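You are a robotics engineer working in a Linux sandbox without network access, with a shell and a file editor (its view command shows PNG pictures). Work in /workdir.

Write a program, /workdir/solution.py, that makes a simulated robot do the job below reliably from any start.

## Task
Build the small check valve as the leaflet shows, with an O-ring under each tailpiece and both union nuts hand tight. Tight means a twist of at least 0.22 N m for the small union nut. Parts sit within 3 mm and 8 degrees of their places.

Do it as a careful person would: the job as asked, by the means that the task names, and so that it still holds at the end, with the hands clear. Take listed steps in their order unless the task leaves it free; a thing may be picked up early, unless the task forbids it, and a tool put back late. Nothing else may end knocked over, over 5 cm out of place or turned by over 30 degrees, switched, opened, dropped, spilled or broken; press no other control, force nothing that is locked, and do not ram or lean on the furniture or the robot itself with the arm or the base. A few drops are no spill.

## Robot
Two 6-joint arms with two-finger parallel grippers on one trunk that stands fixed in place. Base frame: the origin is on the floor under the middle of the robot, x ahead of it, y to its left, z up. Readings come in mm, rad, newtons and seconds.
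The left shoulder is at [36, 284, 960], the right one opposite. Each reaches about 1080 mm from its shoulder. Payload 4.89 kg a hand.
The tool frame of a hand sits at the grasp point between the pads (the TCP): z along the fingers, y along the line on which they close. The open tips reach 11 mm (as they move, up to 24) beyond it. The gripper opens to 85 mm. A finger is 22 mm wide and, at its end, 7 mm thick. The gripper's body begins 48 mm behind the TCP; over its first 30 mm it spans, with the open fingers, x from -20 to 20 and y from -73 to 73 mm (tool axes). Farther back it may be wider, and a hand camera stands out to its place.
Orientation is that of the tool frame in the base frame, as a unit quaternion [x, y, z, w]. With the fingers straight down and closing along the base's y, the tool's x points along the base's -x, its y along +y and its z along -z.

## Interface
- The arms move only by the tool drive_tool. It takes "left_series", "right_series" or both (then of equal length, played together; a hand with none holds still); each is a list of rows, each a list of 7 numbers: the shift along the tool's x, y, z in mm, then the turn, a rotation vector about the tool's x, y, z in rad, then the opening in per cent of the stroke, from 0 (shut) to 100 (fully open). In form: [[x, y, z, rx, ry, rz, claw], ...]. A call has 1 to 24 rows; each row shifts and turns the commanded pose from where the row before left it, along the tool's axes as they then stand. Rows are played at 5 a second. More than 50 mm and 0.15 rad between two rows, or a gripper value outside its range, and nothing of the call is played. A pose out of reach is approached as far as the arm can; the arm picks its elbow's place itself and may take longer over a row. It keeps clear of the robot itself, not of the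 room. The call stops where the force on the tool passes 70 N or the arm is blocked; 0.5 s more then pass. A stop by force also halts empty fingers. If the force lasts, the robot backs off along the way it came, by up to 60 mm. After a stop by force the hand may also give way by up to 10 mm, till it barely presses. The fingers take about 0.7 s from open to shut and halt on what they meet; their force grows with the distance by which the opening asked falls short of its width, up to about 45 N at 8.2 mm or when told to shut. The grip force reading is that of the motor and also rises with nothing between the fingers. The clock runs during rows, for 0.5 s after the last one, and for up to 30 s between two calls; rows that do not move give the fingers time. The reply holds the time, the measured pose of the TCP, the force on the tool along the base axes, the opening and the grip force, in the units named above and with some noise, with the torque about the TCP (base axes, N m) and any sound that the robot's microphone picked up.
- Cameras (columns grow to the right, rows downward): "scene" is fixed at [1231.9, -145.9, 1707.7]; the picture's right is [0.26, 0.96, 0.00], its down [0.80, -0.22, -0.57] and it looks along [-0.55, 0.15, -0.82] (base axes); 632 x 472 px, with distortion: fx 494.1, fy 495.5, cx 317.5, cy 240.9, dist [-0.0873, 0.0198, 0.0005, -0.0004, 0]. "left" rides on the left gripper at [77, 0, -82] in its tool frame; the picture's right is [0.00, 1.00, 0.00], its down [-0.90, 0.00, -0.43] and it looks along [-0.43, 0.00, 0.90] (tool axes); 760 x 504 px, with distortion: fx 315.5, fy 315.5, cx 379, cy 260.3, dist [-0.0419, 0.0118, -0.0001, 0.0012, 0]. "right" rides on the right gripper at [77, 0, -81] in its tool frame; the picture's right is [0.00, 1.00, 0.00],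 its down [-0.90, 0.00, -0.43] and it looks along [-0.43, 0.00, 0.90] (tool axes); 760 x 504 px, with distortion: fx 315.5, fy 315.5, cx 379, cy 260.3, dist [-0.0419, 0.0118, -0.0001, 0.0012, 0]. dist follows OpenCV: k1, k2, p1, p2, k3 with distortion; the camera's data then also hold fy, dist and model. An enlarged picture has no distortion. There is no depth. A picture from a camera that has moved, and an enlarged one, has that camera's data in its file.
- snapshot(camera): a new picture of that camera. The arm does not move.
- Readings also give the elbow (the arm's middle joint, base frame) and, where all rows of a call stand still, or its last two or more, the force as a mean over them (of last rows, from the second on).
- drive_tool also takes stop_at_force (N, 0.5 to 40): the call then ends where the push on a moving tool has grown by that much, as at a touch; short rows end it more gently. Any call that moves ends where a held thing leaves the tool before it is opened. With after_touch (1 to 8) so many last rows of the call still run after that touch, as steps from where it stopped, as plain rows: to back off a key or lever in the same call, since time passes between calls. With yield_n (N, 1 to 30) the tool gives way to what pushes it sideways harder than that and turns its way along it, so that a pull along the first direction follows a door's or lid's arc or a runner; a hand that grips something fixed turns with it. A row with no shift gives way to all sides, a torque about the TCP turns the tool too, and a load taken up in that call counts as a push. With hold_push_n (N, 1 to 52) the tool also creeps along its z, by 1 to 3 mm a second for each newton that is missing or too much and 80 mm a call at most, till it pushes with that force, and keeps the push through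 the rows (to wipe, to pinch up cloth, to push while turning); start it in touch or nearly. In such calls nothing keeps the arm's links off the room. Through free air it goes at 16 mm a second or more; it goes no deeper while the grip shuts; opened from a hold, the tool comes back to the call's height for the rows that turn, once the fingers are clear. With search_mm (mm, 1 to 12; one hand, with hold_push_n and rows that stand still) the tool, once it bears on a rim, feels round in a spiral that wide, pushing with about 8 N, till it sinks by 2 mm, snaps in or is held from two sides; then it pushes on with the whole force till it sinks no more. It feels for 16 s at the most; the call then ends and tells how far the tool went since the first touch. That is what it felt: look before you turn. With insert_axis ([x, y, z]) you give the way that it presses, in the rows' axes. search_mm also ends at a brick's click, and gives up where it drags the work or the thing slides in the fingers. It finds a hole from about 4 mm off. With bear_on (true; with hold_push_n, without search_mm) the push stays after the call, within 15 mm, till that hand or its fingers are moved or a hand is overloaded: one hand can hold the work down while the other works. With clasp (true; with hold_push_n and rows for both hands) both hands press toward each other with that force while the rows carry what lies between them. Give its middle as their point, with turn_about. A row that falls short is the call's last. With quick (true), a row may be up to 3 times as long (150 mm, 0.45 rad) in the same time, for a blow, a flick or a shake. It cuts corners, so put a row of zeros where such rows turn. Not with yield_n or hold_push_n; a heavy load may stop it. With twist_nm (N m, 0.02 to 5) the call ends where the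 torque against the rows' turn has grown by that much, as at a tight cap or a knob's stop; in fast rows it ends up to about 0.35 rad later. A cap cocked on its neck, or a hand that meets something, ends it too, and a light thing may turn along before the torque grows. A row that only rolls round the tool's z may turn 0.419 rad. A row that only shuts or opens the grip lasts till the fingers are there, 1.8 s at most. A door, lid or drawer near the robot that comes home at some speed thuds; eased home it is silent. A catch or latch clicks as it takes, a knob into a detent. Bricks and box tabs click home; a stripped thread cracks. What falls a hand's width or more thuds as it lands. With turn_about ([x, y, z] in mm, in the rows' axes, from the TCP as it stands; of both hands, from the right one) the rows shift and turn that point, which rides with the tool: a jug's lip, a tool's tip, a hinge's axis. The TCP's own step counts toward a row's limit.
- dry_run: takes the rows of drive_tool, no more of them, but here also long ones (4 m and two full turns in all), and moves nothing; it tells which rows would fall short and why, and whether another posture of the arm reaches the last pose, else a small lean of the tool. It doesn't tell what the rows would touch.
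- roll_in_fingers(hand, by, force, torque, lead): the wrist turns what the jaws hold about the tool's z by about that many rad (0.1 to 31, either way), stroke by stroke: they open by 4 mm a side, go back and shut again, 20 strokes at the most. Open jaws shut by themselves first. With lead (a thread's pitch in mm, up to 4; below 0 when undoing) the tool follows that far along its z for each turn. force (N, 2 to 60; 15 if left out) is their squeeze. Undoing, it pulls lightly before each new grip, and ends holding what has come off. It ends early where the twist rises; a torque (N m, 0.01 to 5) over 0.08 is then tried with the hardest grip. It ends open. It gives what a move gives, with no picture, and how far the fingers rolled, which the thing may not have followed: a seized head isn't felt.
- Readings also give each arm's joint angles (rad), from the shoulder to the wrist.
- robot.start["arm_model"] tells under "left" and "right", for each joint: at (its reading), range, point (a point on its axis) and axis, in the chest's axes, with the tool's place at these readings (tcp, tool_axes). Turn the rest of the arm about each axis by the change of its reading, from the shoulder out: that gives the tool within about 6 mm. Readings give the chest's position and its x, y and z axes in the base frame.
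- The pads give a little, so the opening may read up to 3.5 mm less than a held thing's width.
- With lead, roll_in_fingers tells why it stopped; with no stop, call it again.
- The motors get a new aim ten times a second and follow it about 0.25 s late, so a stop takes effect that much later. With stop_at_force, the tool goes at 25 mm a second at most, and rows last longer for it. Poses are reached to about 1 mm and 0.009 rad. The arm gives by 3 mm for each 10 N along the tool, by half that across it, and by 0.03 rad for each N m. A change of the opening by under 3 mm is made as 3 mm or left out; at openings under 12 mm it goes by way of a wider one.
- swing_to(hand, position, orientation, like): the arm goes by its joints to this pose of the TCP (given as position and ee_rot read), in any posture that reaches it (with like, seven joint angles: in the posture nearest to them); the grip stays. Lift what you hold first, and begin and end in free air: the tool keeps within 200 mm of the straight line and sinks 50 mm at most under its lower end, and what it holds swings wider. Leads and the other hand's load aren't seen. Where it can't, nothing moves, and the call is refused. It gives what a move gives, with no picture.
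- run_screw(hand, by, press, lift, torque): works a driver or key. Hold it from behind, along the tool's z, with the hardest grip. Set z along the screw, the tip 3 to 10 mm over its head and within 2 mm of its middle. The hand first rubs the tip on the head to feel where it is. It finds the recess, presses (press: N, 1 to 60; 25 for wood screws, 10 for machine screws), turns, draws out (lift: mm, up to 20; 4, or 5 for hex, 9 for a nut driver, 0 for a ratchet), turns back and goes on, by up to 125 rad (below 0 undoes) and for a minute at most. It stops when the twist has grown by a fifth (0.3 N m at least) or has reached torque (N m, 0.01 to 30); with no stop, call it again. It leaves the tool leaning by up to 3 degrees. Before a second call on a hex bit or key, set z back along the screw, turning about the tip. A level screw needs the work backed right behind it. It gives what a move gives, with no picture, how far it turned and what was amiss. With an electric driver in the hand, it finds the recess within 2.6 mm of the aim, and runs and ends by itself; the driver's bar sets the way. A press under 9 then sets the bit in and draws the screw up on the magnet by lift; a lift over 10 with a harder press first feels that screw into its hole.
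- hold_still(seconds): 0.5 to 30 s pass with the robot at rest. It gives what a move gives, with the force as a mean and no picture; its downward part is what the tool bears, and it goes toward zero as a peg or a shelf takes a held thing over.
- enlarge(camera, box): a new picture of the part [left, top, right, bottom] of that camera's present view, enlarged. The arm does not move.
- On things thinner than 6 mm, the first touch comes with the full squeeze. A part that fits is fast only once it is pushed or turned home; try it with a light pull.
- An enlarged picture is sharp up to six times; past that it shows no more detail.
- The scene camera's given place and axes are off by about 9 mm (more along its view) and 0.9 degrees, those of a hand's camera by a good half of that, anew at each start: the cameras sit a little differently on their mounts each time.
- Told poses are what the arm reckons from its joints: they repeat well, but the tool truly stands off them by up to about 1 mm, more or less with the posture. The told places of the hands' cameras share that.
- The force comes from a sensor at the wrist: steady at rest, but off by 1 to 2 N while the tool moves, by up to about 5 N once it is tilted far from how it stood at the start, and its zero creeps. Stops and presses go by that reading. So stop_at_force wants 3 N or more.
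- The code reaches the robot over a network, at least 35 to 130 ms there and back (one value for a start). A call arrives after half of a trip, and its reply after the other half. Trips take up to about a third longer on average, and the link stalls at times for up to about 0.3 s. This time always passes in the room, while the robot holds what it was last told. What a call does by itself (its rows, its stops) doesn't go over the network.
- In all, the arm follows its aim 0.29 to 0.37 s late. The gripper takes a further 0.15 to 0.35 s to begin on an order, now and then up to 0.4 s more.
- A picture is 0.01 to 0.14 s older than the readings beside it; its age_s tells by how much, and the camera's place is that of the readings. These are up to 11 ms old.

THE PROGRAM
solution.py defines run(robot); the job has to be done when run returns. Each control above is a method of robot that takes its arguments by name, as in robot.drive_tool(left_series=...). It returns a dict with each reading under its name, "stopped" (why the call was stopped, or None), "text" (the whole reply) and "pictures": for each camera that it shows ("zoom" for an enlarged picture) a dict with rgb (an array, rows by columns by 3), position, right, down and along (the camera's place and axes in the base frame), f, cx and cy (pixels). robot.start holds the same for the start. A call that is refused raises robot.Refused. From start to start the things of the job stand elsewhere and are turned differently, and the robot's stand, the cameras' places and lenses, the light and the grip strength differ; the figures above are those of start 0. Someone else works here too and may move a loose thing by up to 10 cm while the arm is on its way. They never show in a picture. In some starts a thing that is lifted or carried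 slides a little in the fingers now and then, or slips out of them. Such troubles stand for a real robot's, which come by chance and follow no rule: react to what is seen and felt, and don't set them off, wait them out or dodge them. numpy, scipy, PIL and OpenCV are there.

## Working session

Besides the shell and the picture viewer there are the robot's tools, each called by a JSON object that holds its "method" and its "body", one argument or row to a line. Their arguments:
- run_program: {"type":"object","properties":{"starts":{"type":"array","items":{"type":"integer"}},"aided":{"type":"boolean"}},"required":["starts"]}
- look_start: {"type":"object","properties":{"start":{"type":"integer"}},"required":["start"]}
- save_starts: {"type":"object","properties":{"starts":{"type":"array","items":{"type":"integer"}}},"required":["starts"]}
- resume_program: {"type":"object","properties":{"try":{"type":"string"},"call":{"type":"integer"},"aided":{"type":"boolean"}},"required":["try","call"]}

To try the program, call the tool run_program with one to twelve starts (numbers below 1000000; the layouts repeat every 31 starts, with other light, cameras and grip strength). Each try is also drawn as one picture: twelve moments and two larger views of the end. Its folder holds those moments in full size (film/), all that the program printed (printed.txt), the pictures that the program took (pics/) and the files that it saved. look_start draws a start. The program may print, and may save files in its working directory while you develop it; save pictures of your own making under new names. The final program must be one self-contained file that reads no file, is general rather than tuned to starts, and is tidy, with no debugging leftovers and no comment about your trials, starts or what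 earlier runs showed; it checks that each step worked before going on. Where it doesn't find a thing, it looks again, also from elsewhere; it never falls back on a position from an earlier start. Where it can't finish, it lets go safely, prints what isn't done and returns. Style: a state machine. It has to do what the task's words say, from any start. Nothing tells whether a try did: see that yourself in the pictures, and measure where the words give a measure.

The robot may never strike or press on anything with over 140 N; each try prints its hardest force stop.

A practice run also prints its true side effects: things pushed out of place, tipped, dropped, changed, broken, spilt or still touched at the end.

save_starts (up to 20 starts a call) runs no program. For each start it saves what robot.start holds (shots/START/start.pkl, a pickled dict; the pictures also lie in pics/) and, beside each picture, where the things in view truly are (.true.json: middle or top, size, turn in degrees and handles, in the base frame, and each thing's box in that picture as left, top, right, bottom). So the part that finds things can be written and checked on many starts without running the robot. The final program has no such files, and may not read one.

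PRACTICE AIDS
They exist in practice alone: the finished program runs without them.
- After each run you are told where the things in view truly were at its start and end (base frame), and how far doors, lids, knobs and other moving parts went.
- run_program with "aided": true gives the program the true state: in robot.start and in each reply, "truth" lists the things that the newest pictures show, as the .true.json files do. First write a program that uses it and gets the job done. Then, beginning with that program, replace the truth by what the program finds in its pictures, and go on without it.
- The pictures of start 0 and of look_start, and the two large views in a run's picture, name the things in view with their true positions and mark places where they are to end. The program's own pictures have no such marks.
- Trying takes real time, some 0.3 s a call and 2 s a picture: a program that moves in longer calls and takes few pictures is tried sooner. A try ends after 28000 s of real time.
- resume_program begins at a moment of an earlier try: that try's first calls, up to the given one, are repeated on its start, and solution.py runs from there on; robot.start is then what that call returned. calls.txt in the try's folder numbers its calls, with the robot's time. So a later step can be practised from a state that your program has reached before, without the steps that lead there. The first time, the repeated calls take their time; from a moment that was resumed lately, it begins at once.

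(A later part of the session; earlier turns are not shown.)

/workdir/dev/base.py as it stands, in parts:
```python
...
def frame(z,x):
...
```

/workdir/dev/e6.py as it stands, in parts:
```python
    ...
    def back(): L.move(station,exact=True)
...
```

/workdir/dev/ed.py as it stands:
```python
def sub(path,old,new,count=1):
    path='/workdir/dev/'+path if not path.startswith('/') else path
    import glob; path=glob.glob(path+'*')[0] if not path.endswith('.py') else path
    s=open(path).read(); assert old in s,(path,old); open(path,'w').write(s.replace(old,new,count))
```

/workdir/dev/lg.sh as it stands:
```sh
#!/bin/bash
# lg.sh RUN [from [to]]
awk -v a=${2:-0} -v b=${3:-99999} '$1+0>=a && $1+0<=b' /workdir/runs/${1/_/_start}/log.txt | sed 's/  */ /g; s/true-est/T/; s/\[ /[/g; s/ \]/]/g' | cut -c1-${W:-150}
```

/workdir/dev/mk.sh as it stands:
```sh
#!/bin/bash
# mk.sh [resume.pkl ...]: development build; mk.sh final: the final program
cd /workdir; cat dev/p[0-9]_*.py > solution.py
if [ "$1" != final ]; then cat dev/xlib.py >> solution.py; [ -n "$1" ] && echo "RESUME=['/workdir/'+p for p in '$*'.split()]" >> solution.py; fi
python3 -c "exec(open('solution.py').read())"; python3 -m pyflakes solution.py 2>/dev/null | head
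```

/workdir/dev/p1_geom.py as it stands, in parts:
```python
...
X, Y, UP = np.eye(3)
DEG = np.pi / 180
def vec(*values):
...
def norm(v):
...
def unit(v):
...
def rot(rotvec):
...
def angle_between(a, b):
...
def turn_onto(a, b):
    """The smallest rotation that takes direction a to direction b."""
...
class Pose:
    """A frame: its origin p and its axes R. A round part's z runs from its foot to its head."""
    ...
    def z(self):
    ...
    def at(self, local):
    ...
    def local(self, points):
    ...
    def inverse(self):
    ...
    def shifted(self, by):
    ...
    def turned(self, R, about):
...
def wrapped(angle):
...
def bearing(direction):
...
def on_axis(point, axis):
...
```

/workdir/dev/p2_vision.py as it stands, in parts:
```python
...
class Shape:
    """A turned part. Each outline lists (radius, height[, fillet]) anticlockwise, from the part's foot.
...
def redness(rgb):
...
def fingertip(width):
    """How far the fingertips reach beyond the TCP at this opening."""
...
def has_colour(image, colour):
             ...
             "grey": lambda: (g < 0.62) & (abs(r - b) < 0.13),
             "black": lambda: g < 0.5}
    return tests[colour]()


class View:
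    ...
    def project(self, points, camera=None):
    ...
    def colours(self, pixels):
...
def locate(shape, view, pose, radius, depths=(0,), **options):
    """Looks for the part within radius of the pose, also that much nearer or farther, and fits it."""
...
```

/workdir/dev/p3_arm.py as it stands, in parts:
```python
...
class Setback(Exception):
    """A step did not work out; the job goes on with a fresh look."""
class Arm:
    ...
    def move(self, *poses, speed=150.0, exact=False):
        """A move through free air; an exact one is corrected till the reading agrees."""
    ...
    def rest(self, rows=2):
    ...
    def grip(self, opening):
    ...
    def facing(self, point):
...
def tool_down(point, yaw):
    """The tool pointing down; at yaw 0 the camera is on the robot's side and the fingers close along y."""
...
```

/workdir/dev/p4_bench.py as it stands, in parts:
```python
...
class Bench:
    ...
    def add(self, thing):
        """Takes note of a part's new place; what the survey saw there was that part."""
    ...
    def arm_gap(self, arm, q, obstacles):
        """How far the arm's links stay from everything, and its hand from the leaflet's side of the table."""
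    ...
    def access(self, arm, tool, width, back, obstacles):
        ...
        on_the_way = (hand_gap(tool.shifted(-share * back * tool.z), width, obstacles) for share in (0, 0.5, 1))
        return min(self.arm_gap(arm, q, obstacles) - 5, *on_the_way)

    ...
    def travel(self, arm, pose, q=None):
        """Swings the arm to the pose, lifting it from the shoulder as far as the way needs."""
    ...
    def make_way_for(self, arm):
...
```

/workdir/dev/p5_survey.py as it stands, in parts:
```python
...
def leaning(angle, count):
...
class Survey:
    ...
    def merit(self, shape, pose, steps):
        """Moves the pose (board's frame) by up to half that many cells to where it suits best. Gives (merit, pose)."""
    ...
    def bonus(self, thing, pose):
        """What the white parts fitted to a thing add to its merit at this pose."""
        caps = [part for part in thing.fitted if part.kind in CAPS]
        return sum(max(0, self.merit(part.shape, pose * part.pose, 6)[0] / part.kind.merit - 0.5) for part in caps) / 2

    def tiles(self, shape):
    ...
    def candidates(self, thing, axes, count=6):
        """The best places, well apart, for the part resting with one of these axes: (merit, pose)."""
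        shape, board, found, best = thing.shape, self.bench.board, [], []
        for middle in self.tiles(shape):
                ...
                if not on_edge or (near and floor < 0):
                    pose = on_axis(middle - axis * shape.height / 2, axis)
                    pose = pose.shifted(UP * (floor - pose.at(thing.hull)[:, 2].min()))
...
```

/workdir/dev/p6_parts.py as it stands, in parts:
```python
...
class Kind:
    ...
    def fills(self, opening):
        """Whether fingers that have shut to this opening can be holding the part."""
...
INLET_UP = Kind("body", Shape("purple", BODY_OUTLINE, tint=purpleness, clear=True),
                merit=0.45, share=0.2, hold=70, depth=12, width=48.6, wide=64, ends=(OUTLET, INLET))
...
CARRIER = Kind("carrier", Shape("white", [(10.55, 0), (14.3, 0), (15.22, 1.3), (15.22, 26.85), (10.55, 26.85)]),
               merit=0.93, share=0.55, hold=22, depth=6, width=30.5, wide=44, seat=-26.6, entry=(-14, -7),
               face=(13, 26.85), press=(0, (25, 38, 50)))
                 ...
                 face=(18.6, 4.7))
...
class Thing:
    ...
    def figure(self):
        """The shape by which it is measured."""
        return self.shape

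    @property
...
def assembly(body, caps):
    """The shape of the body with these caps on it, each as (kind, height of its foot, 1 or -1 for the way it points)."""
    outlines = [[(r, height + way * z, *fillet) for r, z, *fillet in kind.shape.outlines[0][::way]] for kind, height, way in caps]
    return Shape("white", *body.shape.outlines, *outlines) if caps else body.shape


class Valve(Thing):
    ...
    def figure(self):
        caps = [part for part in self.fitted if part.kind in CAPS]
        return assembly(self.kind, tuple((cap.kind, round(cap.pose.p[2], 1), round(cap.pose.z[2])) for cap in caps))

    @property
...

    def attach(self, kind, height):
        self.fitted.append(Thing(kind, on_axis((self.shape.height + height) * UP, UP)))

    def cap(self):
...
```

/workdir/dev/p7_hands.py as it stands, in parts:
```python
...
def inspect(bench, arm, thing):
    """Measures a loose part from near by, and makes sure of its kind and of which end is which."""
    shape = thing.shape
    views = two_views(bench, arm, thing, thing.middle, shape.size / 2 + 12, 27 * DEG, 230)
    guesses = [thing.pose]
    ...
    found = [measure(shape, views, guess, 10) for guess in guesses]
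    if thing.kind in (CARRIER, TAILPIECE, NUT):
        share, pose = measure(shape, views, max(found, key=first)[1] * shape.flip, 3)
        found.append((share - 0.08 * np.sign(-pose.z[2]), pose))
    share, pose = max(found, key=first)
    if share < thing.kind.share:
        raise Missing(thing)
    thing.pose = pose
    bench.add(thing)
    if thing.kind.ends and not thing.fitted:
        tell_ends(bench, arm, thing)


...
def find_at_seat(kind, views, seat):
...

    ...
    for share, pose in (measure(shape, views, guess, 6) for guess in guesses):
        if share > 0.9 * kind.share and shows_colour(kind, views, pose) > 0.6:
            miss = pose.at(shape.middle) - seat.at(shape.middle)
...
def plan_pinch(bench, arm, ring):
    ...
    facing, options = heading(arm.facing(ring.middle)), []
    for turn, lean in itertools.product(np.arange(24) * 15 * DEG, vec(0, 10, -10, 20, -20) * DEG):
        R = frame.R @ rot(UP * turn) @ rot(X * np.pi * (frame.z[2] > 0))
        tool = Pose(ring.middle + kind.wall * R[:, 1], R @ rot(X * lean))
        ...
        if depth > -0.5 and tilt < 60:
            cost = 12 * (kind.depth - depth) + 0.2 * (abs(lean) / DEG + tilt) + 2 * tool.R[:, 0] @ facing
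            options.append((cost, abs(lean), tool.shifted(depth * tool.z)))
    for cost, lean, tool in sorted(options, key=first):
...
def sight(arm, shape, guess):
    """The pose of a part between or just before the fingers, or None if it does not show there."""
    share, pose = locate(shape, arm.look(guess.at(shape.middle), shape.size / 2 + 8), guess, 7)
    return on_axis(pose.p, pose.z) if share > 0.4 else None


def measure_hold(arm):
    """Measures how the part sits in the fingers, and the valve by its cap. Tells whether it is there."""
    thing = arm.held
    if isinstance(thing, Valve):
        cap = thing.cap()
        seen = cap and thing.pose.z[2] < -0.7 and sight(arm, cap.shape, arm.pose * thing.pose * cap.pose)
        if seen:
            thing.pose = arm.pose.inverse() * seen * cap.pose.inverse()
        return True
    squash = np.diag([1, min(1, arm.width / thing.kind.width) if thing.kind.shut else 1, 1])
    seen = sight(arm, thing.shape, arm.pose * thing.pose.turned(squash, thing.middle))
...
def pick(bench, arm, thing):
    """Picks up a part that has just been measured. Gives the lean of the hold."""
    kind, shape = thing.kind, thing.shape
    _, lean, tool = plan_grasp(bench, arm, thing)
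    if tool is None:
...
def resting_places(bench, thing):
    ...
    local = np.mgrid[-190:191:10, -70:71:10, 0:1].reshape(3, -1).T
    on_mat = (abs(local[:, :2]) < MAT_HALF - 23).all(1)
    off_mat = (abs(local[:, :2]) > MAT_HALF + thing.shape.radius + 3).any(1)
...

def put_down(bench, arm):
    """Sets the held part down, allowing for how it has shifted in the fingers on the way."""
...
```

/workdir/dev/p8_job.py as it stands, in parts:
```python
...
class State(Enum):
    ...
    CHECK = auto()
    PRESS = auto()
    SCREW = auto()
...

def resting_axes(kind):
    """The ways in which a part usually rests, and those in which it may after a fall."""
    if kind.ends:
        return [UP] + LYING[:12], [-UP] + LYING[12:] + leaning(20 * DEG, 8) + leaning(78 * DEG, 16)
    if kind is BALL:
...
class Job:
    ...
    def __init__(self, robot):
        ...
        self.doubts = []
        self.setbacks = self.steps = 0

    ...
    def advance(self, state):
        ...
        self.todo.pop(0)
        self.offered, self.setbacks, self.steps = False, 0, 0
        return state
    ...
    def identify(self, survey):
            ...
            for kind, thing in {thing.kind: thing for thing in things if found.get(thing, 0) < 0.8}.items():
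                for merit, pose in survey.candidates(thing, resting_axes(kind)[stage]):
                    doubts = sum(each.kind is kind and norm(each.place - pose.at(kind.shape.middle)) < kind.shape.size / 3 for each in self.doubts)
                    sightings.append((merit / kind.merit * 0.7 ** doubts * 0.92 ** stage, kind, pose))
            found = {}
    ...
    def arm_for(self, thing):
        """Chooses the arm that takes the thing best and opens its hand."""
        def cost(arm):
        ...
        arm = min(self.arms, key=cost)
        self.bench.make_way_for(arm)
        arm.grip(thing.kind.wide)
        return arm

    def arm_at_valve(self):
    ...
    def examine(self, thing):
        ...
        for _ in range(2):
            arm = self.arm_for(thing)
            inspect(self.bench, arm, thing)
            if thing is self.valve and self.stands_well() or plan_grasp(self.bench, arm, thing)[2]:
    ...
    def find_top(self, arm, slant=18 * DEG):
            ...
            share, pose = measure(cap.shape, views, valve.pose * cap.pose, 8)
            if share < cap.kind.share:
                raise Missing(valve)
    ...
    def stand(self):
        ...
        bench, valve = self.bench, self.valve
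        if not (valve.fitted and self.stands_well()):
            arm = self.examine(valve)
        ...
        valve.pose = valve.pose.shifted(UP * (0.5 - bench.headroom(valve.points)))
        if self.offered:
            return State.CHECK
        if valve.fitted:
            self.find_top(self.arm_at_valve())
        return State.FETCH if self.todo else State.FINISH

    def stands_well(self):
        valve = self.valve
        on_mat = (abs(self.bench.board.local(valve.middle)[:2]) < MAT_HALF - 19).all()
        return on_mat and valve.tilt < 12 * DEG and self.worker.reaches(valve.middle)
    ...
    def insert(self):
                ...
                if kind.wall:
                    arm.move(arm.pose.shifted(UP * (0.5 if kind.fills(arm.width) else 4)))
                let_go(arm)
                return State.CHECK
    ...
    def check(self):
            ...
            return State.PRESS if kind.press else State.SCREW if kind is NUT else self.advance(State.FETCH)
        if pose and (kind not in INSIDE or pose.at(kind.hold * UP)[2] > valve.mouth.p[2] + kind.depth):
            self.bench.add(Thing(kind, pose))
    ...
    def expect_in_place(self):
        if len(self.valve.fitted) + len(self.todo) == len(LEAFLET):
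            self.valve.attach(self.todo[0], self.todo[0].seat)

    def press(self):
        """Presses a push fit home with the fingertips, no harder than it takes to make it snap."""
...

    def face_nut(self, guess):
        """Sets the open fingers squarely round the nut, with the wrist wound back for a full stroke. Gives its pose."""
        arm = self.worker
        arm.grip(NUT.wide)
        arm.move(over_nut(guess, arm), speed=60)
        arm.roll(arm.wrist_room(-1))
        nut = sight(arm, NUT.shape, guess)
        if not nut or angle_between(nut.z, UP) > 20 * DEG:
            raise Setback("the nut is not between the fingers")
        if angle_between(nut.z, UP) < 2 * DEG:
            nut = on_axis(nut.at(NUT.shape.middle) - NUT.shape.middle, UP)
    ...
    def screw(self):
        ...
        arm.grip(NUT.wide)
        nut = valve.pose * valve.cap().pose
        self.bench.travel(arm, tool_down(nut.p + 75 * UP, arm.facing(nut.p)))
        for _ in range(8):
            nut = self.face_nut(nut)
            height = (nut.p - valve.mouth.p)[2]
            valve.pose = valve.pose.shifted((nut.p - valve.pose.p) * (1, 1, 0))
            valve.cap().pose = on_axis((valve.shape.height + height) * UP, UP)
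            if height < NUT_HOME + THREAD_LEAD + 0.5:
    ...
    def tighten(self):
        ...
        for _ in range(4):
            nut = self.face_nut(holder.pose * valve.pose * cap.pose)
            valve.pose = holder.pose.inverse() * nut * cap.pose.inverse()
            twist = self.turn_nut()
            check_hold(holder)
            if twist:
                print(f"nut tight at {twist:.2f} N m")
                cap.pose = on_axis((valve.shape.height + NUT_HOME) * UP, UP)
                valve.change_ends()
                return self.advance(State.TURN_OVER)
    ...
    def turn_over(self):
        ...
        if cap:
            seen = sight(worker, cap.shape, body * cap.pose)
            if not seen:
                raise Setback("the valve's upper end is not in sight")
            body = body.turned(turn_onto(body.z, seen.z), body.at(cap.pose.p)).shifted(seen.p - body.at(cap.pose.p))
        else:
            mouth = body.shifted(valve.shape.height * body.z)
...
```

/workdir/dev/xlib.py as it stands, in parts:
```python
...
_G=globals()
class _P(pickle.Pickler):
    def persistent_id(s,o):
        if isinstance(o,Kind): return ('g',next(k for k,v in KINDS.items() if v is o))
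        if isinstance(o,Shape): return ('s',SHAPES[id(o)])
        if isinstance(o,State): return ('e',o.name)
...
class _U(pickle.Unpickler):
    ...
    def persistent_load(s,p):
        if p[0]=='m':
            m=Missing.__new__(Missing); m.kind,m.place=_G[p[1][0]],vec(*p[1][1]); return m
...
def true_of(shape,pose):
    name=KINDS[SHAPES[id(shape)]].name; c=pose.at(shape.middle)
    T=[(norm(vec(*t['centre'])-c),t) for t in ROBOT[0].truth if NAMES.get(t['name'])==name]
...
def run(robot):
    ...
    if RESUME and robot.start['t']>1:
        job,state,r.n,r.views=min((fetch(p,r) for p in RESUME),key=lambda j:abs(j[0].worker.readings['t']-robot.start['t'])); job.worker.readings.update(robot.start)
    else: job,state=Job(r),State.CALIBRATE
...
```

```bash
cd /workdir; cat > /tmp/e.py <<'E'
exec(open('/workdir/dev/ed.py').read())
sub('p2_','''             "black": lambda: g < 0.5}
    return tests[colour]()''','''             "black": lambda: g < 0.5,
             "white or purple": lambda: tests["white"]() | tests["purple"]()}
    return tests[colour]()''')
sub('p4_','self.arm_gap(arm, q, obstacles) - 5','self.arm_gap(arm, q, obstacles) - 1')
# survey
sub('p5_','''        """What the white parts fitted to a thing add to its merit at this pose."""
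        caps = [part for part in thing.fitted if part.kind in CAPS]
        return sum(max(0, self.merit(part.shape, pose * part.pose, 6)[0] / part.kind.merit - 0.5) for part in caps) / 2
''','''        """What the purple barrel adds to the merit of a valve with white caps."""
        return 0 if thing.figure is thing.kind else self.merit(thing.shape, pose, 6)[0]
''')
sub('p5_','shape, board, found, best = thing.shape, self','shape, board, found, best = thing.figure.shape, self')
sub('p5_','on_axis(middle - axis * shape.height / 2, axis)','on_axis(middle - axis * shape.middle[2], axis)')
# parts
sub('p6_','''        """The shape by which it is measured."""
        return self.shape
''','''        """The kind as which it shows in pictures."""
        return self.kind
''')
sub('p6_','''    """The shape of the body with these caps on it, each as (kind, height of its foot, 1 or -1 for the way it points)."""
    outlines = [[(r, height + way * z, *fillet) for r, z, *fillet in kind.shape.outlines[0][::way]] for kind, height, way in caps]
    return Shape("white", *body.shape.outlines, *outlines) if caps else body.shape
''','''    """The body with these caps on it, each given as (kind, height of its foot, 1 or -1 for the way it points)."""
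    outlines = [[(r, height + way * z, *fillet) for r, z, *fillet in kind.shape.outlines[0][::way]]
                for kind, height, way in caps]
    return replace(body, shape=Shape("white or purple", *body.shape.outlines, *outlines), merit=1.0, share=0.36)
''')
sub('p6_','''        caps = [part for part in self.fitted if part.kind in CAPS]
        return assembly(self.kind, tuple((cap.kind, round(cap.pose.p[2], 1), round(cap.pose.z[2])) for cap in caps))
''','''        caps = [(part.kind, round(part.pose.p[2], 1), round(part.pose.z[2])) for part in self.fitted if part.kind in CAPS]
        return assembly(self.kind, tuple(caps)) if caps else self.kind
''')
sub('p6_','''    def attach(self, kind, height):
        self.fitted.append(Thing(kind, on_axis((self.shape.height + height) * UP, UP)))
''','''    def seat(self, height):
        """The pose, in the valve's frame, of a part whose foot is that far over the mouth."""
        return on_axis((self.shape.height + height) * UP, UP)
''')
sub('p8_','self.valve.attach(self.todo[0], self.todo[0].seat)','self.valve.fitted.append(Thing(self.todo[0], self.valve.seat(self.todo[0].seat)))')
# inspect
sub('p7_','''    shape = thing.shape
    views = two_views(bench, arm, thing, thing.middle,''','''    shape = thing.figure.shape
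    views = two_views(bench, arm, thing, thing.middle,''')
sub('p7_','''    if thing.kind in (CARRIER, TAILPIECE, NUT):
        share, pose''','''    if thing.kind in (CARRIER, *CAPS) or (thing.figure is not thing.kind and thing.tilt > 1):
        share, pose''')
sub('p7_','''        found.append((share - 0.08 * np.sign(-pose.z[2]), pose))''','''        found.append((share + 0.08 * round(pose.z[2]), pose))''')
sub('p7_','''    if share < thing.kind.share:
        raise Missing(thing)
    thing.pose = pose
    bench.add(thing)
    if thing.kind.ends and not thing.fitted:
        tell_ends(bench, arm, thing)
''','''    if share < thing.figure.share:
        raise Missing(thing)
    thing.pose = pose
    if thing.fitted and thing.tilt > 1:
        turn_to_ball(thing, views)
    bench.add(thing)
    if thing.kind.ends and not thing.fitted:
        tell_ends(bench, arm, thing)


def turn_to_ball(valve, views):
    """Turns the pose of a lying valve round if its ball, which stays on the inlet's side, shows on the other."""
    if len({part.kind for part in valve.fitted}) > 1 and valve.figure.shape.middle[2] == valve.shape.middle[2]:
        inward = np.arange(3, 18)[:, None] * valve.pose.z * (1 if valve.kind is INLET_UP else -1)
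        here, there = (sum(redness(view.colours(view.project(valve.middle + side))).sum() for view in views)
                       for side in (inward, -inward))
        if there > here:
            valve.pose = valve.pose * valve.shape.flip
''')
sub('p7_','if share > 0.9 * kind.share and shows','if share > 0.75 * kind.share and shows')
sub('p7_','''            cost = 12 * (kind.depth - depth) + 0.2 * (abs(lean) / DEG + tilt) + 2 * tool.R[:, 0] @ facing
''','''            cost = 12 * (kind.depth - depth) + 0.2 * (abs(lean) / DEG + tilt) + 2 * tool.R[:, 0] @ facing + 30 * (step % 2)
''')
sub('p7_','''    for turn, lean in itertools.product(np.arange(24) * 15 * DEG, vec(0, 10, -10, 20, -20) * DEG):
        R = frame.R @ rot(UP * turn) @''','''    for step, lean in itertools.product(range(24), vec(0, 10, -10, 20, -20) * DEG):
        R = frame.R @ rot(UP * step * 15 * DEG) @''')
sub('p7_','''    share, pose = locate(shape, arm.look(guess.at(shape.middle), shape.size / 2 + 8), guess, 7)
    return on_axis(pose.p, pose.z) if share > 0.4 else None
''','''    slack = max(0, shape.height / 2 - 30)
    near = guess.at(shape.middle + UP * np.clip((guess.local(arm.pose.p) - shape.middle)[2], -slack, slack))
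    view = arm.look(near, min(shape.size / 2 + 8, 48))
    share, pose = locate(shape, view, guess, 7)
    for tilt in (0, 0.2, -0.2) if share < 0.6 else ():
        other_share, other = locate(shape, view, guess.turned(rot(tilt * arm.pose.R[:, 1]), near), 11, (-8, 0, 8))
        if other_share > share + 0.05:
            share, pose = other_share, other
    return on_axis(pose.p, pose.z) if share > 0.4 else None
''')
sub('p7_','''    """Measures how the part sits in the fingers, and the valve by its cap. Tells whether it is there."""
    thing = arm.held
    if isinstance(thing, Valve):
        cap = thing.cap()
        seen = cap and thing.pose.z[2] < -0.7 and sight(arm, cap.shape, arm.pose * thing.pose * cap.pose)
        if seen:
            thing.pose = arm.pose.inverse() * seen * cap.pose.inverse()
        return True
''','''    """Measures how the part sits in the fingers, the valve only if it is held by a cap. Tells whether it is there."""
    thing = arm.held
    if isinstance(thing, Valve):
        seen = thing.cap() and thing.pose.z[2] < -0.7 and sight(arm, thing.figure.shape, arm.pose * thing.pose)
        if seen:
            thing.pose = arm.pose.inverse() * seen
        return True
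''')
sub('p7_','kind, shape = thing.kind, thing.shape\n    _, lean','kind, shape = thing.kind, thing.figure.shape\n    _, lean')
sub('p7_','MAT_HALF - 23','MAT_HALF - 28')
sub('p7_','''def put_down(bench, arm):''','''def shed_ring(arm):
    """Opens the fingers; if the ring clings to the inner one, keeps it over its place till it has slid off."""
    ring, place = arm.held, (arm.pose * arm.held.pose).p
    arm.move(arm.pose.shifted(UP * (0.5 if ring.kind.fills(arm.width) else 4)))
    arm.grip(ring.kind.wide)
    for _ in range(5):
        arm.move(arm.pose.shifted(8 * UP), speed=20)
        seen = sight(arm, ring.shape, arm.pose * ring.pose.shifted(-3.3 * Y))
        if not seen or (seen.p - place)[2] < 4.5:
            return
        arm.move(arm.pose.shifted((place - seen.p) * (1, 1, 0) - 8 * UP), speed=20, exact=True)
        arm.rest(48)


def put_down(bench, arm):''')
# job
sub('p8_','    PRESS = auto()','    CENTRE = auto()\n    PRESS = auto()')
sub('p8_','''def resting_axes(kind):
    """The ways in which a part usually rests, and those in which it may after a fall."""
    if kind.ends:
''','''def resting_axes(thing):
    """The ways in which a part usually rests, and those in which it may after a fall."""
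    kind = thing.kind
    if thing.fitted:
        return [UP] + LYING, leaning(78 * DEG, 16)
    if kind.ends:
''')
sub('p8_','''resting_axes(kind)[stage]):
                    doubts = sum(each.kind is kind and norm(each.place - pose.at(kind.shape.middle)) < kind.shape.size / 3 for each in self.doubts)
                    sightings.append((merit / kind.merit * 0.7''','''resting_axes(thing)[stage]):
                    doubts = sum(norm(each.place - pose.at(kind.shape.middle)) < kind.shape.size / 3
                                 for each in self.doubts if each.kind is kind)
                    sightings.append((merit / thing.figure.merit * 0.7''')
sub('p8_','''        """Chooses the arm that takes the thing best and opens its hand."""''','''        """The arm that takes the thing best."""''')
sub('p8_','''        self.bench.make_way_for(arm)
        arm.grip(thing.kind.wide)
        return arm
''','''        self.bench.make_way_for(arm)
        return arm
''')
sub('p8_','''            arm = self.arm_for(thing)
            inspect''','''            arm = self.arm_at_valve() if thing.fitted and self.stands_well() else self.arm_for(thing)
            arm.grip(thing.kind.wide)
            inspect''')
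sub('p8_','if share < cap.kind.share:','if share < 0.75 * cap.kind.share:')
sub('p8_','if not (valve.fitted and self.stands_well()):','if not (self.offered and valve.fitted and self.stands_well()):')
sub('p8_','''        if self.offered:
            return State.CHECK
        if valve.fitted:
            self.find_top(self.arm_at_valve())
        return State.FETCH if self.todo else State.FINISH''','''        return State.CHECK if self.offered else State.FETCH if self.todo else State.FINISH''')
sub('p8_','MAT_HALF - 19','MAT_HALF - 14')
sub('p8_','''                    arm.move(arm.pose.shifted(UP * (0.5 if kind.fills(arm.width) else 4)))
''','''                    shed_ring(arm)
''')
sub('p8_','''        if pose and (kind not in INSIDE''','''        if pose and kind is O_RING and norm(pose.p - seat.p) < 10 and self.nudges < 3:
            valve.fitted[-1].pose = valve.pose.inverse() * pose
            return State.CENTRE
        if pose and (kind not in INSIDE''')
sub('p8_','self.setbacks = self.steps = 0','self.setbacks = self.steps = self.nudges = 0')
sub('p8_','self.offered, self.setbacks, self.steps = False, 0, 0','self.offered, self.setbacks, self.steps, self.nudges = False, 0, 0, 0')
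sub('p8_','''    def press(self):''','''    def centre(self):
        """Nudges an O-ring that lies on the mouth, but beside its groove, into it with one finger."""
        valve, arm, opening = self.valve, self.arm_at_valve(), 60
        mouth = valve.mouth.p
        offset = ((valve.pose * valve.fitted[-1].pose).p - mouth) * (1, 1, 0)
        yaw = min(bearing(offset) + vec(-90, 90) * DEG, key=lambda each: abs(wrapped(each - arm.facing(mouth))))
        tips = mouth + unit(offset) * (O_RING.shape.radius + 0.3 - opening / 2) - 0.4 * UP
        end = tool_down(tips + fingertip(opening) * UP, yaw)
        start = end.shifted(offset + 4 * unit(offset))
        self.nudges += 1
        arm.grip(opening)
        self.bench.travel(arm, start.shifted(30 * UP))
        arm.move(start, speed=30, exact=True)
        arm.move(end, speed=8)
        arm.move(start, start.shifted(30 * UP), speed=40)
        return State.CHECK

    def press(self):''')
sub('p8_','''    def face_nut(self, guess):
        """Sets the open fingers squarely round the nut, with the wrist wound back for a full stroke. Gives its pose."""
        arm = self.worker
''','''    def face_nut(self, thing, pose):
        """Sets the open fingers squarely round the nut, alone or on the valve, and winds the wrist back. Gives its pose."""
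        arm, place = self.worker, thing.cap().pose if thing is self.valve else Pose(0 * UP, np.eye(3))
        guess = pose * place
''')
sub('p8_','''        nut = sight(arm, NUT.shape, guess)
        if not nut or angle_between(nut.z, UP) > 20 * DEG:
            raise Setback("the nut is not between the fingers")
''','''        seen = sight(arm, thing.figure.shape, pose)
        if not seen or angle_between(seen.z, UP) > 20 * DEG:
            raise Setback("the nut is not between the fingers")
        nut = seen * place
''')
sub('p8_','''        nut = valve.pose * valve.cap().pose
        self.bench.travel''','''        nut = valve.pose * valve.cap().pose
        valve.fitted[-2].pose = valve.seat(TAILPIECE.seat)
        self.bench.travel''')
sub('p8_','nut = self.face_nut(nut)','nut = self.face_nut(valve.cap(), nut)')
sub('p8_','valve.cap().pose = on_axis((valve.shape.height + height) * UP, UP)','valve.cap().pose = valve.seat(height)')
sub('p8_','nut = self.face_nut(holder.pose * valve.pose * cap.pose)','nut = self.face_nut(valve, holder.pose * valve.pose)')
sub('p8_','''            check_hold(holder)
            if twist:
                print(f"nut tight at {twist:.2f} N m")
                cap.pose = on_axis((valve.shape.height + NUT_HOME) * UP, UP)
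''','''            check_hold(holder)
            cap.pose = valve.seat(NUT_HOME)
            if twist:
                print(f"nut tight at {twist:.2f} N m")
''')
sub('p8_','''            seen = sight(worker, cap.shape, body * cap.pose)
            if not seen:
                raise Setback("the valve's upper end is not in sight")
            body = body.turned(turn_onto(body.z, seen.z), body.at(cap.pose.p)).shifted(seen.p - body.at(cap.pose.p))
''','''            seen = sight(worker, valve.figure.shape, body)
            if not seen:
                raise Setback("the valve's upper end is not in sight")
            body = Pose(seen.p, turn_onto(body.z, seen.z) @ body.R)
''')
# dev hooks
sub('xlib.py',"class _P(pickle.Pickler):","""_A=assembly; FIG={}
def kname(o): return next(k for k,v in KINDS.items() if v is o)
def assembly(body,caps):
    o=_A(body,caps); SHAPES[id(o.shape)]='FIG'; FIG[id(o.shape)]=(kname(body),[(kname(k),float(h),w) for k,h,w in caps]); return o
class _P(pickle.Pickler):""")
sub('xlib.py',"        if isinstance(o,Shape): return","        if isinstance(o,Shape) and id(o) in FIG: return ('f',FIG[id(o)])\n        if isinstance(o,Shape): return")
sub('xlib.py',"        if p[0]=='m':","        if p[0]=='f': return assembly(_G[p[1][0]],tuple((_G[k],h,w) for k,h,w in p[1][1])).shape\n        if p[0]=='m':")
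sub('xlib.py',"    name=KINDS[SHAPES[id(shape)]].name; c=","    if id(shape) in FIG: shape=INLET_UP.shape\n    name=KINDS[SHAPES[id(shape)]].name; c=")
sub('xlib.py',"job.worker.readings.update(robot.start)","job.worker.readings.update(robot.start); job.__dict__.setdefault('nudges',0)")
E
python3 /tmp/e.py && dev/mk.sh; cat dev/lib.py; grep "==" runs/040_start65/log.txt | tr '\n' ';' | cut -c1-1500; echo;  grep "==" runs/040_start68/log.txt | tr '\n' ';' | cut -c1-1200
```

```text
import glob as _g
for _f in sorted(_g.glob('/workdir/dev/p[0-9]_*.py'))+['/workdir/dev/xlib.py']: exec(compile(open(_f).read(),_f,'exec'))
0 0s == CALIBRATE cage;40 73s == SURVEY cage;61 107s == STAND cage;83 161s == STAND cage;93 180s == FETCH cage;111 207s == INSERT cage;124 232s == CHECK cage;130 240s == FETCH ball;145 264s == INSERT ball;157 282s == CHECK ball;163 290s == FETCH seat seal;178 309s == INSERT seat seal;191 328s == CHECK seat seal;197 336s == FETCH carrier;213 361s == INSERT carrier;225 380s == CHECK carrier;231 388s == PRESS carrier;241 406s == FETCH O-ring;256 426s == INSERT O-ring;269 445s == CHECK O-ring;275 453s == PRESS O-ring;284 470s == FETCH tailpiece;299 493s == INSERT tailpiece;311 511s == CHECK tailpiece;317 519s == FETCH union nut;332 540s == INSERT union nut;345 563s == CHECK union nut;351 572s == SCREW union nut;387 638s == TIGHTEN union nut;417 697s == TURN_OVER O-ring;435 743s == STAND O-ring;441 752s == FETCH O-ring;456 775s == INSERT O-ring;471 796s == CHECK O-ring;478 806s == FETCH O-ring;490 823s == RECOVER O-ring;493 832s == SURVEY O-ring;516 872s == STAND O-ring;516 872s == CHECK O-ring;522 888s == FETCH O-ring;534 907s == RECOVER O-ring;537 913s == SURVEY O-ring;558 946s == STAND O-ring;558 946s == CHECK O-ring;564 966s == FETCH O-ring;576 985s == RECOVER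 O-ring;579 991s == SURVEY O-ring;600 1026s == STAND O-ring;600 1026s == CHECK O-ring;606 1040s == FETCH O-ring;618 1059s == RECOVER O-ring;621 1065s == SURVEY O-ring;644 1106s == STAND O-ring;644 1106s == CHECK O-ring;650 1121s == FETCH O-ring;665 1143s == FINISH O-ring;

0 0s == CALIBRATE cage;40 73s == SURVEY cage;61 104s == STAND cage;77 154s == RECOVER cage;81 164s == SURVEY cage;104 202s == STAND cage;129 267s == STAND cage;140 286s == FETCH cage;158 312s == INSERT cage;171 335s == CHECK cage;177 343s == FETCH ball;192 366s == INSERT ball;204 384s == CHECK ball;210 391s == FETCH seat seal;225 410s == INSERT seat seal;237 428s == CHECK seat seal;243 436s == FETCH carrier;258 459s == INSERT carrier;270 478s == CHECK carrier;276 485s == PRESS carrier;287 503s == FETCH O-ring;302 522s == INSERT O-ring;318 542s == CHECK O-ring;324 550s == PRESS O-ring;333 566s == FETCH tailpiece;348 590s == INSERT tailpiece;360 608s == CHECK tailpiece;366 615s == FETCH union nut;381 639s == INSERT union nut;395 663s == CHECK union nut;401 670s == SCREW union nut;441 737s == TIGHTEN union nut;473 797s == TURN_OVER O-ring;491 841s == STAND O-ring;497 850s == FETCH O-ring;516 876s == INSERT O-ring;529 894s == CHECK O-ring;535 902s == RECOVER O-ring;538 911s == SURVEY O-ring;561 949s == STAND O-ring;561 949s == CHECK O-ring;567 965s == FETCH O-ring;567 965s == RECOVER O-ring;570 972s == SURVEY O-ring;591 1003s == STAND O-ring;591 1003s == CHECK O-ring;597 1017s == FETCH
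```

```bash
cd /workdir; cat > /tmp/e.py <<'E'
exec(open('/workdir/dev/ed.py').read())
sub('p7_','valve.figure.shape.middle[2] == valve.shape.middle[2]','norm(valve.figure.shape.middle - valve.shape.middle) < 3')
sub('p7_','if share < 0.6 else ():','if share < 0.5 else ():')
E
python3 /tmp/e.py; dev/mk.sh runs/040_start65/job0471.pkl runs/040_start68/job0516.pkl runs/040_start94/job0847.pkl runs/040_start94/job0791.pkl
```

```text
(no output)
```

{"method": "resume_program", "body": {
  "try": "040_start65",
  "call": 471,
  "aided": true
}}

```text
start 65: the program ran to its end; ended at 1307 s after 281 calls; force stops 0; side effects: none; picture: runs/042_start65/film.png
truly, at the start (base frame, mm): clear valve body middle [767.0, -38.0, 823.0], turned -87.0 degrees; grey ball cage middle [933.0, -129.0, 795.0], turned -157.0 degrees; orange check ball middle [713.0, -128.0, 783.0], turned 158.0 degrees; thick seat seal middle [845.0, -160.0, 781.0], turned 0.0 degrees; small tailpiece middle [592.0, -35.0, 783.0], turned 7.0 degrees; small tailpiece middle [588.0, -216.0, 780.0], turned -166.0 degrees; white seat carrier middle [620.0, -117.0, 783.0], turned -164.0 degrees; thin o-ring middle [515.0, -65.0, 780.0], turned 0.0 degrees; small union nut middle [920.0, -65.0, 782.0], turned 0.0 degrees; thin o-ring middle [515.0, -150.0, 780.0], turned 0.0 degrees; small union nut middle [937.0, -227.0, 777.0], turned -57.0 degrees; valve leaflet middle [574.0, 377.0, 893.0], turned 1.0 degrees; red desk sign middle [829.0, 246.0, 807.0], turned -16.0 degrees; desk sign back leaf middle [835.0, 265.0, 807.0], turned to 0.0 degrees (shut -20.0, open 0.0); clear check valve middle [600.0, 124.0, 791.0], turned 66.0 degrees; outlet union nut middle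 [656.0, 99.0, 791.0], turned 66.0 degrees
truly, at the end (base frame, mm): clear valve body middle [721.0, -91.0, 851.0], turned -95.0 degrees; small tailpiece middle [721.0, -90.0, 916.0], turned -77.0 degrees; small tailpiece middle [721.0, -90.0, 785.0], turned -78.0 degrees; white seat carrier middle [721.0, -91.0, 889.0], turned 129.0 degrees; small union nut middle [721.0, -91.0, 901.0], turned 120.0 degrees; thin o-ring middle [721.0, -90.0, 800.0], turned -130.0 degrees; small union nut middle [721.0, -91.0, 800.0], turned -19.0 degrees; valve leaflet middle [574.0, 377.0, 893.0], turned 1.0 degrees
truly, parts that move: desk sign back leaf turns from -20 (shut) to 0 (open) degrees: 0 at the start, 0 to 0 on the way, 0 at the end
check: the O-ring is not in its place
nut tight at 0.36 N m
```

{"method": "resume_program", "body": {
  "try": "040_start68",
  "call": 516,
  "aided": true
}}

```text
start 68: the program ran to its end; ended at 1475 s after 316 calls; force stops 0; side effects: none; picture: runs/043_start68/film.png
truly, at the start (base frame, mm): clear valve body middle [536.0, 149.0, 785.0], turned 39.0 degrees; grey ball cage middle [867.0, -40.0, 795.0], turned -94.0 degrees; orange check ball middle [704.0, -83.0, 783.0], turned -75.0 degrees; thick seat seal middle [795.0, -60.0, 781.0], turned 0.0 degrees; small tailpiece middle [481.0, 98.0, 780.0], turned -16.0 degrees; small tailpiece middle [408.0, 58.0, 780.0], turned -88.0 degrees; white seat carrier middle [570.0, -70.0, 783.0], turned 77.0 degrees; thin o-ring middle [465.0, 35.0, 780.0], turned 0.0 degrees; small union nut middle [860.0, 32.0, 782.0], turned 98.0 degrees; thin o-ring middle [465.0, -50.0, 780.0], turned 0.0 degrees; small union nut middle [1002.0, -14.0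, 777.0], turned 37.0 degrees; clear check valve middle [551.0, 224.0, 791.0], turned 66.0 degrees; outlet union nut middle [607.0, 200.0, 791.0], turned 66.0 degrees; outlet tailpiece middle [624.0, 192.0, 791.0], turned -114.0 degrees; inlet union nut middle [495.0, 249.0, 791.0], turned -114.0 degrees; inlet tailpiece middle [478.0, 256.0, 791.0], turned 66.0 degrees
truly, at the end (base frame, mm): clear valve body middle [691.0, -11.0, 851.0], turned -46.0 degrees; small tailpiece middle [691.0, -11.0, 917.0], turned -97.0 degrees; small tailpiece middle [691.0, -11.0, 785.0], turned 174.0 degrees; white seat carrier middle [691.0, -11.0, 889.0], turned 131.0 degrees; small union nut middle [691.0, -11.0, 901.0], turned -24.0 degrees; small union nut middle [691.0, -11.0, 800.0], turned 173.0 degrees; valve leaflet middle [520.0, 460.0, 893.0], turned 0.0 degrees
truly, parts that move: desk sign back leaf turns from -20 (shut) to 0 (open) degrees: 0 at the start, 0 to 0 on the way, 0 at the end
fetch: the right camera has no place from which to see [1003.  -13.  781.]
fetch: the right camera has no place from which to see [1003.  -13.  781.]
nut tight at 0.41 N m
```

{"method": "resume_program", "body": {
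  "try": "040_start94",
  "call": 847,
  "aided": true
}}

```text
start 94: the program ran to its end; ended at 1514 s after 37 calls; force stops 0; side effects: none; picture: runs/044_start94/film.png
truly, at the start (base frame, mm): clear valve body middle [770.0, 147.0, 784.0], turned 174.0 degrees; grey ball cage middle [825.0, -27.0, 795.0], turned 35.0 degrees; orange check ball middle [749.0, -19.0, 783.0], turned 69.0 degrees; thick seat seal middle [845.0, -110.0, 781.0], turned 0.0 degrees; small tailpiece middle [711.0, -147.0, 784.0], turned 51.0 degrees; small tailpiece middle [599.0, -82.0, 783.0], turned -73.0 degrees; white seat carrier middle [696.0, -29.0, 785.0], turned 76.0 degrees; thin o-ring middle [515.0, -15.0, 780.0], turned 0.0 degrees; small union nut middle [905.0, -8.0, 782.0], turned 109.0 degrees; thin o-ring middle [515.0, -100.0, 780.0], turned 0.0 degrees; small union nut middle [1031.0, -145.0, 779.0], turned 141.0 degrees; inlet union nut middle [545.0, 198.0, 791.0], turned -114.0 degrees; inlet tailpiece middle [528.0, 206.0, 791.0], turned 66.0 degrees; clear check valve middle [600.0, 174.0, 791.0], turned 66.0 degrees; outlet union nut middle [656.0, 149.0, 791.0], turned 66.0 degrees; outlet tailpiece middle [673.0, 141.0, 791.0], turned -114.0 degrees
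truly, at the end (base frame, mm): clear valve body middle [710.0, -46.0, 851.0], turned -140.0 degrees; small tailpiece middle [710.0, -45.0, 785.0], turned -101.0 degrees; small tailpiece middle [710.0, -45.0, 917.0], turned -85.0 degrees; white seat carrier middle [710.0, -46.0, 889.0], turned -18.0 degrees; small union nut middle [710.0, -46.0, 901.0], turned 72.0 degrees; small union nut middle [710.0, -46.0, 800.0], turned 101.0 degrees; valve leaflet middle [573.0, 422.0, 893.0], turned -1.0 degrees
truly, parts that move: desk sign back leaf turns from -20 (shut) to 0 (open) degrees: 0 at the start, 0 to 0 on the way, 0 at the end
```

```bash
cd /workdir; W=150 dev/lg.sh 042_65 0 560 | grep -v "survey"| head -40; echo; W=150 dev/lg.sh 042_65 680 | grep "FIG\|==" ; echo; W=150 dev/lg.sh 043_68 0 560 | head -20; grep "==" runs/043_start68/log.txt | tr '\n' ';'; W=150 dev/lg.sh 044_94
```

```text
471 0s == CHECK O-ring
478 806s circles 10.5 [108, 109] 1.07 [721. -90. 903.1] d [-0.3 -0.1]
478 806s measure O_RING [108, 109] 0.99 [724.2 -93.3 903.2] d [3.2 -3.2 1.6] [-0.4 -0.2] T [-1.2 -0.7 -0.6] t0
478 806s measure O_RING [108, 109] 0.99 [724.2 -93.3 903.2] d [3.2 -3.2 6.6] [-0.4 -0.2] T [-1.2 -0.7 -0.6] t0
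478 806s measure O_RING [108, 109] 0.99 [724.2 -93.3 903.2] d [3.2 -3.2 11.6] [-0.4 -0.2] T [-1.2 -0.7 -0.6] t0
478 806s measure O_RING [108, 109] 1.00 [724.2 -93.3 903.2] d [2.2 -3.2 -0.2] [-0.3 -0.1] T [-1.2 -0.7 -0.5] t0
478 806s measure O_RING [108, 109] 0.83 [724.2 -93.5 901.9] d [2.4 -4. -1.6] [-0.1 7.] T [-1.2 -0.7 0.8] t0
478 806s measure O_RING [108, 109] 1.00 [724.2 -93.3 903.2] d [3.2 -4.3 -0.2] [-0.9 -0.3] T [-1.2 -0.7 -0.5] t0
478 806s measure O_RING [108, 109] 1.00 [724.2 -93.3 903.2] d [3.9 -4. -0.2] [-0.6 -0.5] T [-1.2 -0.7 -0.5] t0
478 806s measure O_RING [108, 109] 1.00 [724.2 -93.3 903.2] d [4.2 -3.2 -0.2] [-0.3 -0.1] T [-1.2 -0.7 -0.5] t0
478 806s measure O_RING [108, 109] 0.99 [724.2 -93.3 903.2] d [3.9 -2.5 -0.2] [-0.4 -0.2] T [-1.2 -0.7 -0.5] t0
478 806s measure O_RING [108, 109] 1.00 [724.2 -93.3 903.2] d [3.2 -2.2 -0.2] [-0.4 -0.2] T [-1.2 -0.7 -0.5] t0
478 806s measure O_RING [108, 109] 1.00 [724.2 -93.3 903.2] d [2.5 -2.5 -0.2] [-0.5 -0.3] T [-1.2 -0.7 -0.5] t0
478 806s == CENTRE O-ring
485 821s !! thud
486 823s == CHECK O-ring
493 833s circles 10.5 [110, 111] 1.01 [721. -90.1 903.1] d [-0. -0.1]
493 833s measure O_RING [110, 111] 0.41 [715.9 -90. 894.8] d [-5.4 0.3 -6.8] [-16.2 5.2] T [4.4 -0.1 -96.1] t180
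493 833s measure O_RING [110, 111] 0.44 [718.6 -92.7 893.8] d [-2.3 -2.6 -2.8] [4.2 -2.3] T [1.3 2.7 -95.1] t180
493 833s measure O_RING [110, 111] 0.65 [720.9 -90. 903.7] d [0. 0.1 12.1] [5.6 -0.9] T [-1. 0.1 -105.] t180
493 833s measure O_RING [110, 111] 0.65 [720.9 -90. 903.7] d [-1. 0.1 0.3] [5.4 -0.9] T [-1. 0. -105.] t180
493 833s measure O_RING [110, 111] 0.63 [720.9 -90. 903.6] d [-0.7 -0.7 0.2] [5.5 -0.7] T [-1. 0.1 -104.9] t180
493 833s measure O_RING [110, 111] 0.45 [719.1 -89. 889.2] d [-1.9 0.7 -14.4] [2.1 23.8] T [0.9 -1.5 -90.4] t180
493 833s measure O_RING [110, 111] 0.38 [715.9 -90.1 896.] d [-4.8 -0.5 -7.5] [-16.2 10.7] T [4.5 -0.1 -97.3] t180
493 833s measure O_RING [110, 111] 0.42 [716.2 -89.5 896.7] d [-4.2 0.8 -6.9] [-18.9 6.2] T [4.2 -0.7 -97.9] t180
493 833s measure O_RING [110, 111] 0.40 [716.2 -89.1 892.] d [-4.5 1.9 -11.5] [-16.1 7.] T [4.2 -1.1 -93.2] t180
493 833s measure O_RING [110, 111] 0.40 [717.9 -92.8 892.9] d [-3.1 -1.7 -10.6] [-2.2 -2.2] T [2.1 2.8 -94.2] t180
493 833s measure O_RING [110, 111] 0.35 [718.4 -93.2 893.8] d [-3.3 -2.5 -9.7] [-0.8 -5.8] T [1.6 3.3 -95.1] t180
493 833s PRINT check: the O-ring is not in its place
493 833s SETBACK
493 833s == RECOVER O-ring
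497 844s == SURVEY O-ring
520 884s == STAND O-ring
520 884s == CHECK O-ring
526 904s circles 10.5 [118, 119] 0.99 [720.2 -90.3 903.1] d [0.3 0.]
526 904s measure O_RING [118, 119] 0.41 [716.3 -92.6 895.6] d [-3.7 -2. -6.] [7.1 13.6] T [3.6 2.3 -96.9] t180
526 904s measure O_RING [118, 119] 0.52 [719.9 -92.4 894.8] d [-0.5 -2.3 -1.9] [-10.2 -7.8] T [0.3 2.5 -96.] t180
526 904s measure O_RING [118, 119] 0.46 [719.3 -94.4 893.6] d [-1. -4.2 2.] [-4.2 -4.9] T [0.8 4.5 -94.9] t180
526 904s measure O_RING [118, 119] 0.49 [720.4 -92. 893.8] d [-0.7 -1.3 -9.7] [3.1 20.5] T [-0.4 1.5 -95.] t180
526 904s measure O_RING [118, 119] 0.35 [715.3 -90. 895.5] d [-5.5 -0.3 -7.9] [2.1 6.1] T [4.7 -0.1 -96.8] t180

695 1184s == TIGHTEN union nut
703 1205s sight FIG 153 0.55 d(tool) [0.7 -0.1 -0.4] [-0.3 0.] w 51.5 T [-0.4 0.1 -0.4] t180
713 1218s sight FIG 154 0.57 d(tool) [0.8 -0.3 0.8] [-0.5 0.4] w 64.3 T [-1.3 -0.6 -0.2] t180
722 1240s == TURN_OVER 
727 1249s sight FIG 155 0.60 d(tool) [0.9 1.2 -0.7] [0. -0.] w 70.1 T [-2.3 0. -0.7] t10
736 1275s sight FIG 156 0.52 d(tool) [-0.5 -1. 0.3] [0. 0.3] w 51.5 T [-0.9 -0.2 0.1] t10
738 1280s sight FIG 157 0.48 d(tool) [0.1 0.1 -0.] [0. 0.3] w 51.5 T [-0.6 -0.6 -0.7] t0
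738 1280s sight FIG 157 0.48 d(tool) [0.1 0.1 -0.] [0. 0.3] w 51.5 T [-0.6 -0.6 -0.7] t0
738 1280s sight FIG 157 0.30 d(tool) [-3.2 1.8 1.5] [-7.5 -0.8] w 51.5 T [3.4 -5.9 -0.2] t0
738 1280s sight FIG 157 0.34 d(tool) [2.5 0.1 1.1] [10.9 0.1] w 51.5 T [-6.4 3.8 -0.6] t0
742 1288s == STAND 
749 1298s measure FIG [158, 159] 0.46 [721.8 -90.2 799.4] d [0.7 0.3 -0.2] [0.2 0.2] T [-1. -1. -0.4] t0
749 1298s == FINISH 

516 0s == INSERT O-ring
522 886s circles 10.5 [115, 116] 0.91 [690.6 -8.5 902.8] d [-0.2 0.1]
524 887s sight O_RING 117 1.00 d(tool) [-0.1 -0.1 0.2] [0.3 -11.5] w 5.2 T [-0.6 -1. -0.3] t1
526 891s feel insert True short [-0.1 -0.5 2.] at [682.7 9.7 927.1] w 5.2
530 894s sight O_RING 118 1.00 d(tool) [-0.2 -0.2 0.3] [-0.1 -11.7] w 12.0 T [0.1 -0.9 0.] t1
535 908s sight O_RING 119 1.00 d(tool) [-0.1 -0.1 0.2] [-0.2 -11.7] w 12.0 T [-0.8 -1.4 -1.1] t1
540 921s sight O_RING 120 0.62 d(tool) [4.6 4.8 4.3] [1.2 -16.] w 12.0 T [6.3 -0.2 -7.2] t0
545 935s sight O_RING 121 0.42 d(tool) [8.3 3.2 -0.3] [-4.8 -10.9] w 12.0 T [3.5 3.7 -12.7] t0
545 935s sight O_RING 121 1.00 d(tool) [3. 8.7 10.9] [0.5 -11.2] w 12.0 T [-0. -1.2 -0.5] t0
545 935s sight O_RING 121 0.58 d(tool) [1. 8.2 11.5] [-7.5 -11.6] w 12.0 T [-2.1 -1.5 0.] t0
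545 935s sight O_RING 121 0.99 d(tool) [2.9 8.6 11.] [0.8 -11.2] w 12.0 T [-0.1 -1.2 -0.4] t0
547 937s == CHECK O-ring
553 945s circles 10.5 [122, 123] 0.83 [690.6 -8.6 902.8] d [0. -0.1]
553 945s measure O_RING [122, 123] 0.92 [691.2 -6.2 903.9] d [0.6 2.4 2.6] [1.4 -0.1] T [-0.3 -0.8 -1.2] t0
553 945s measure O_RING [122, 123] 0.92 [691.2 -6.2 903.9] d [0.6 2.4 7.6] [1.4 -0.1] T [-0.3 -0.8 -1.2] t0
553 945s measure O_RING [122, 123] 0.92 [691.2 -6.2 903.9] d [0.6 2.4 12.6] [1.4 -0.1] T [-0.3 -0.8 -1.2] t0
553 945s measure O_RING [122, 123] 0.92 [691.2 -6.2 903.9] d [-0.4 2.4 0.8] [1.4 -0.2] T [-0.3 -0.8 -1.3] t0
553 945s measure O_RING [122, 123] 0.92 [691.2 -6.2 903.9] d [-0.1 1.7 0.8] [1.5 -0.2] T [-0.3 -0.8 -1.2] t0
553 945s measure O_RING [122, 123] 0.92 [691.2 -6.2 903.9] d [0.6 1.4 0.8] [1.5 -0.2] T [-0.3 -0.8 -1.2] t0
553 945s measure O_RING [122, 123] 0.92 [691.2 -6.2 903.9] d [1.3 1.7 0.8] [1.5 -0.1] T [-0.3 -0.8 -1.3] t0
516 0s == INSERT O-ring;547 937s == CHECK O-ring;553 945s == CENTRE O-ring;560 958s == CHECK O-ring;566 966s == PRESS O-ring;575 982s == FETCH tailpiece;590 1006s == INSERT tailpiece;602 1024s == CHECK tailpiece;608 1032s == FETCH union nut;614 1046s == RECOVER union nut;618 1055s == SURVEY union nut;641 1093s == STAND union nut;648 1118s == FETCH union nut;652 1126s == RECOVER union nut;656 1135s == SURVEY union nut;677 1167s == STAND union nut;684 1199s == FETCH union nut;706 1237s == FETCH union nut;721 1262s == INSERT union nut;734 1284s == CHECK union nut;740 1292s == SCREW union nut;776 1356s == TIGHTEN union nut;802 1412s == TURN_OVER ;822 1457s == STAND ;829 1467s == FINISH ;847 0s == RECOVER 
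850 1444s == SURVEY 
874 1485s survey body [711 -45 849] t0
874 1485s == STAND 
881 1506s measure FIG [186, 187] 0.46 [710.5 -46.7 799.1] d [-0.3 -1.2 2.] [0.2 0.1] T [-0.7 0.6 -0.1] t0
881 1506s == FINISH 
884 1514s end 0
```

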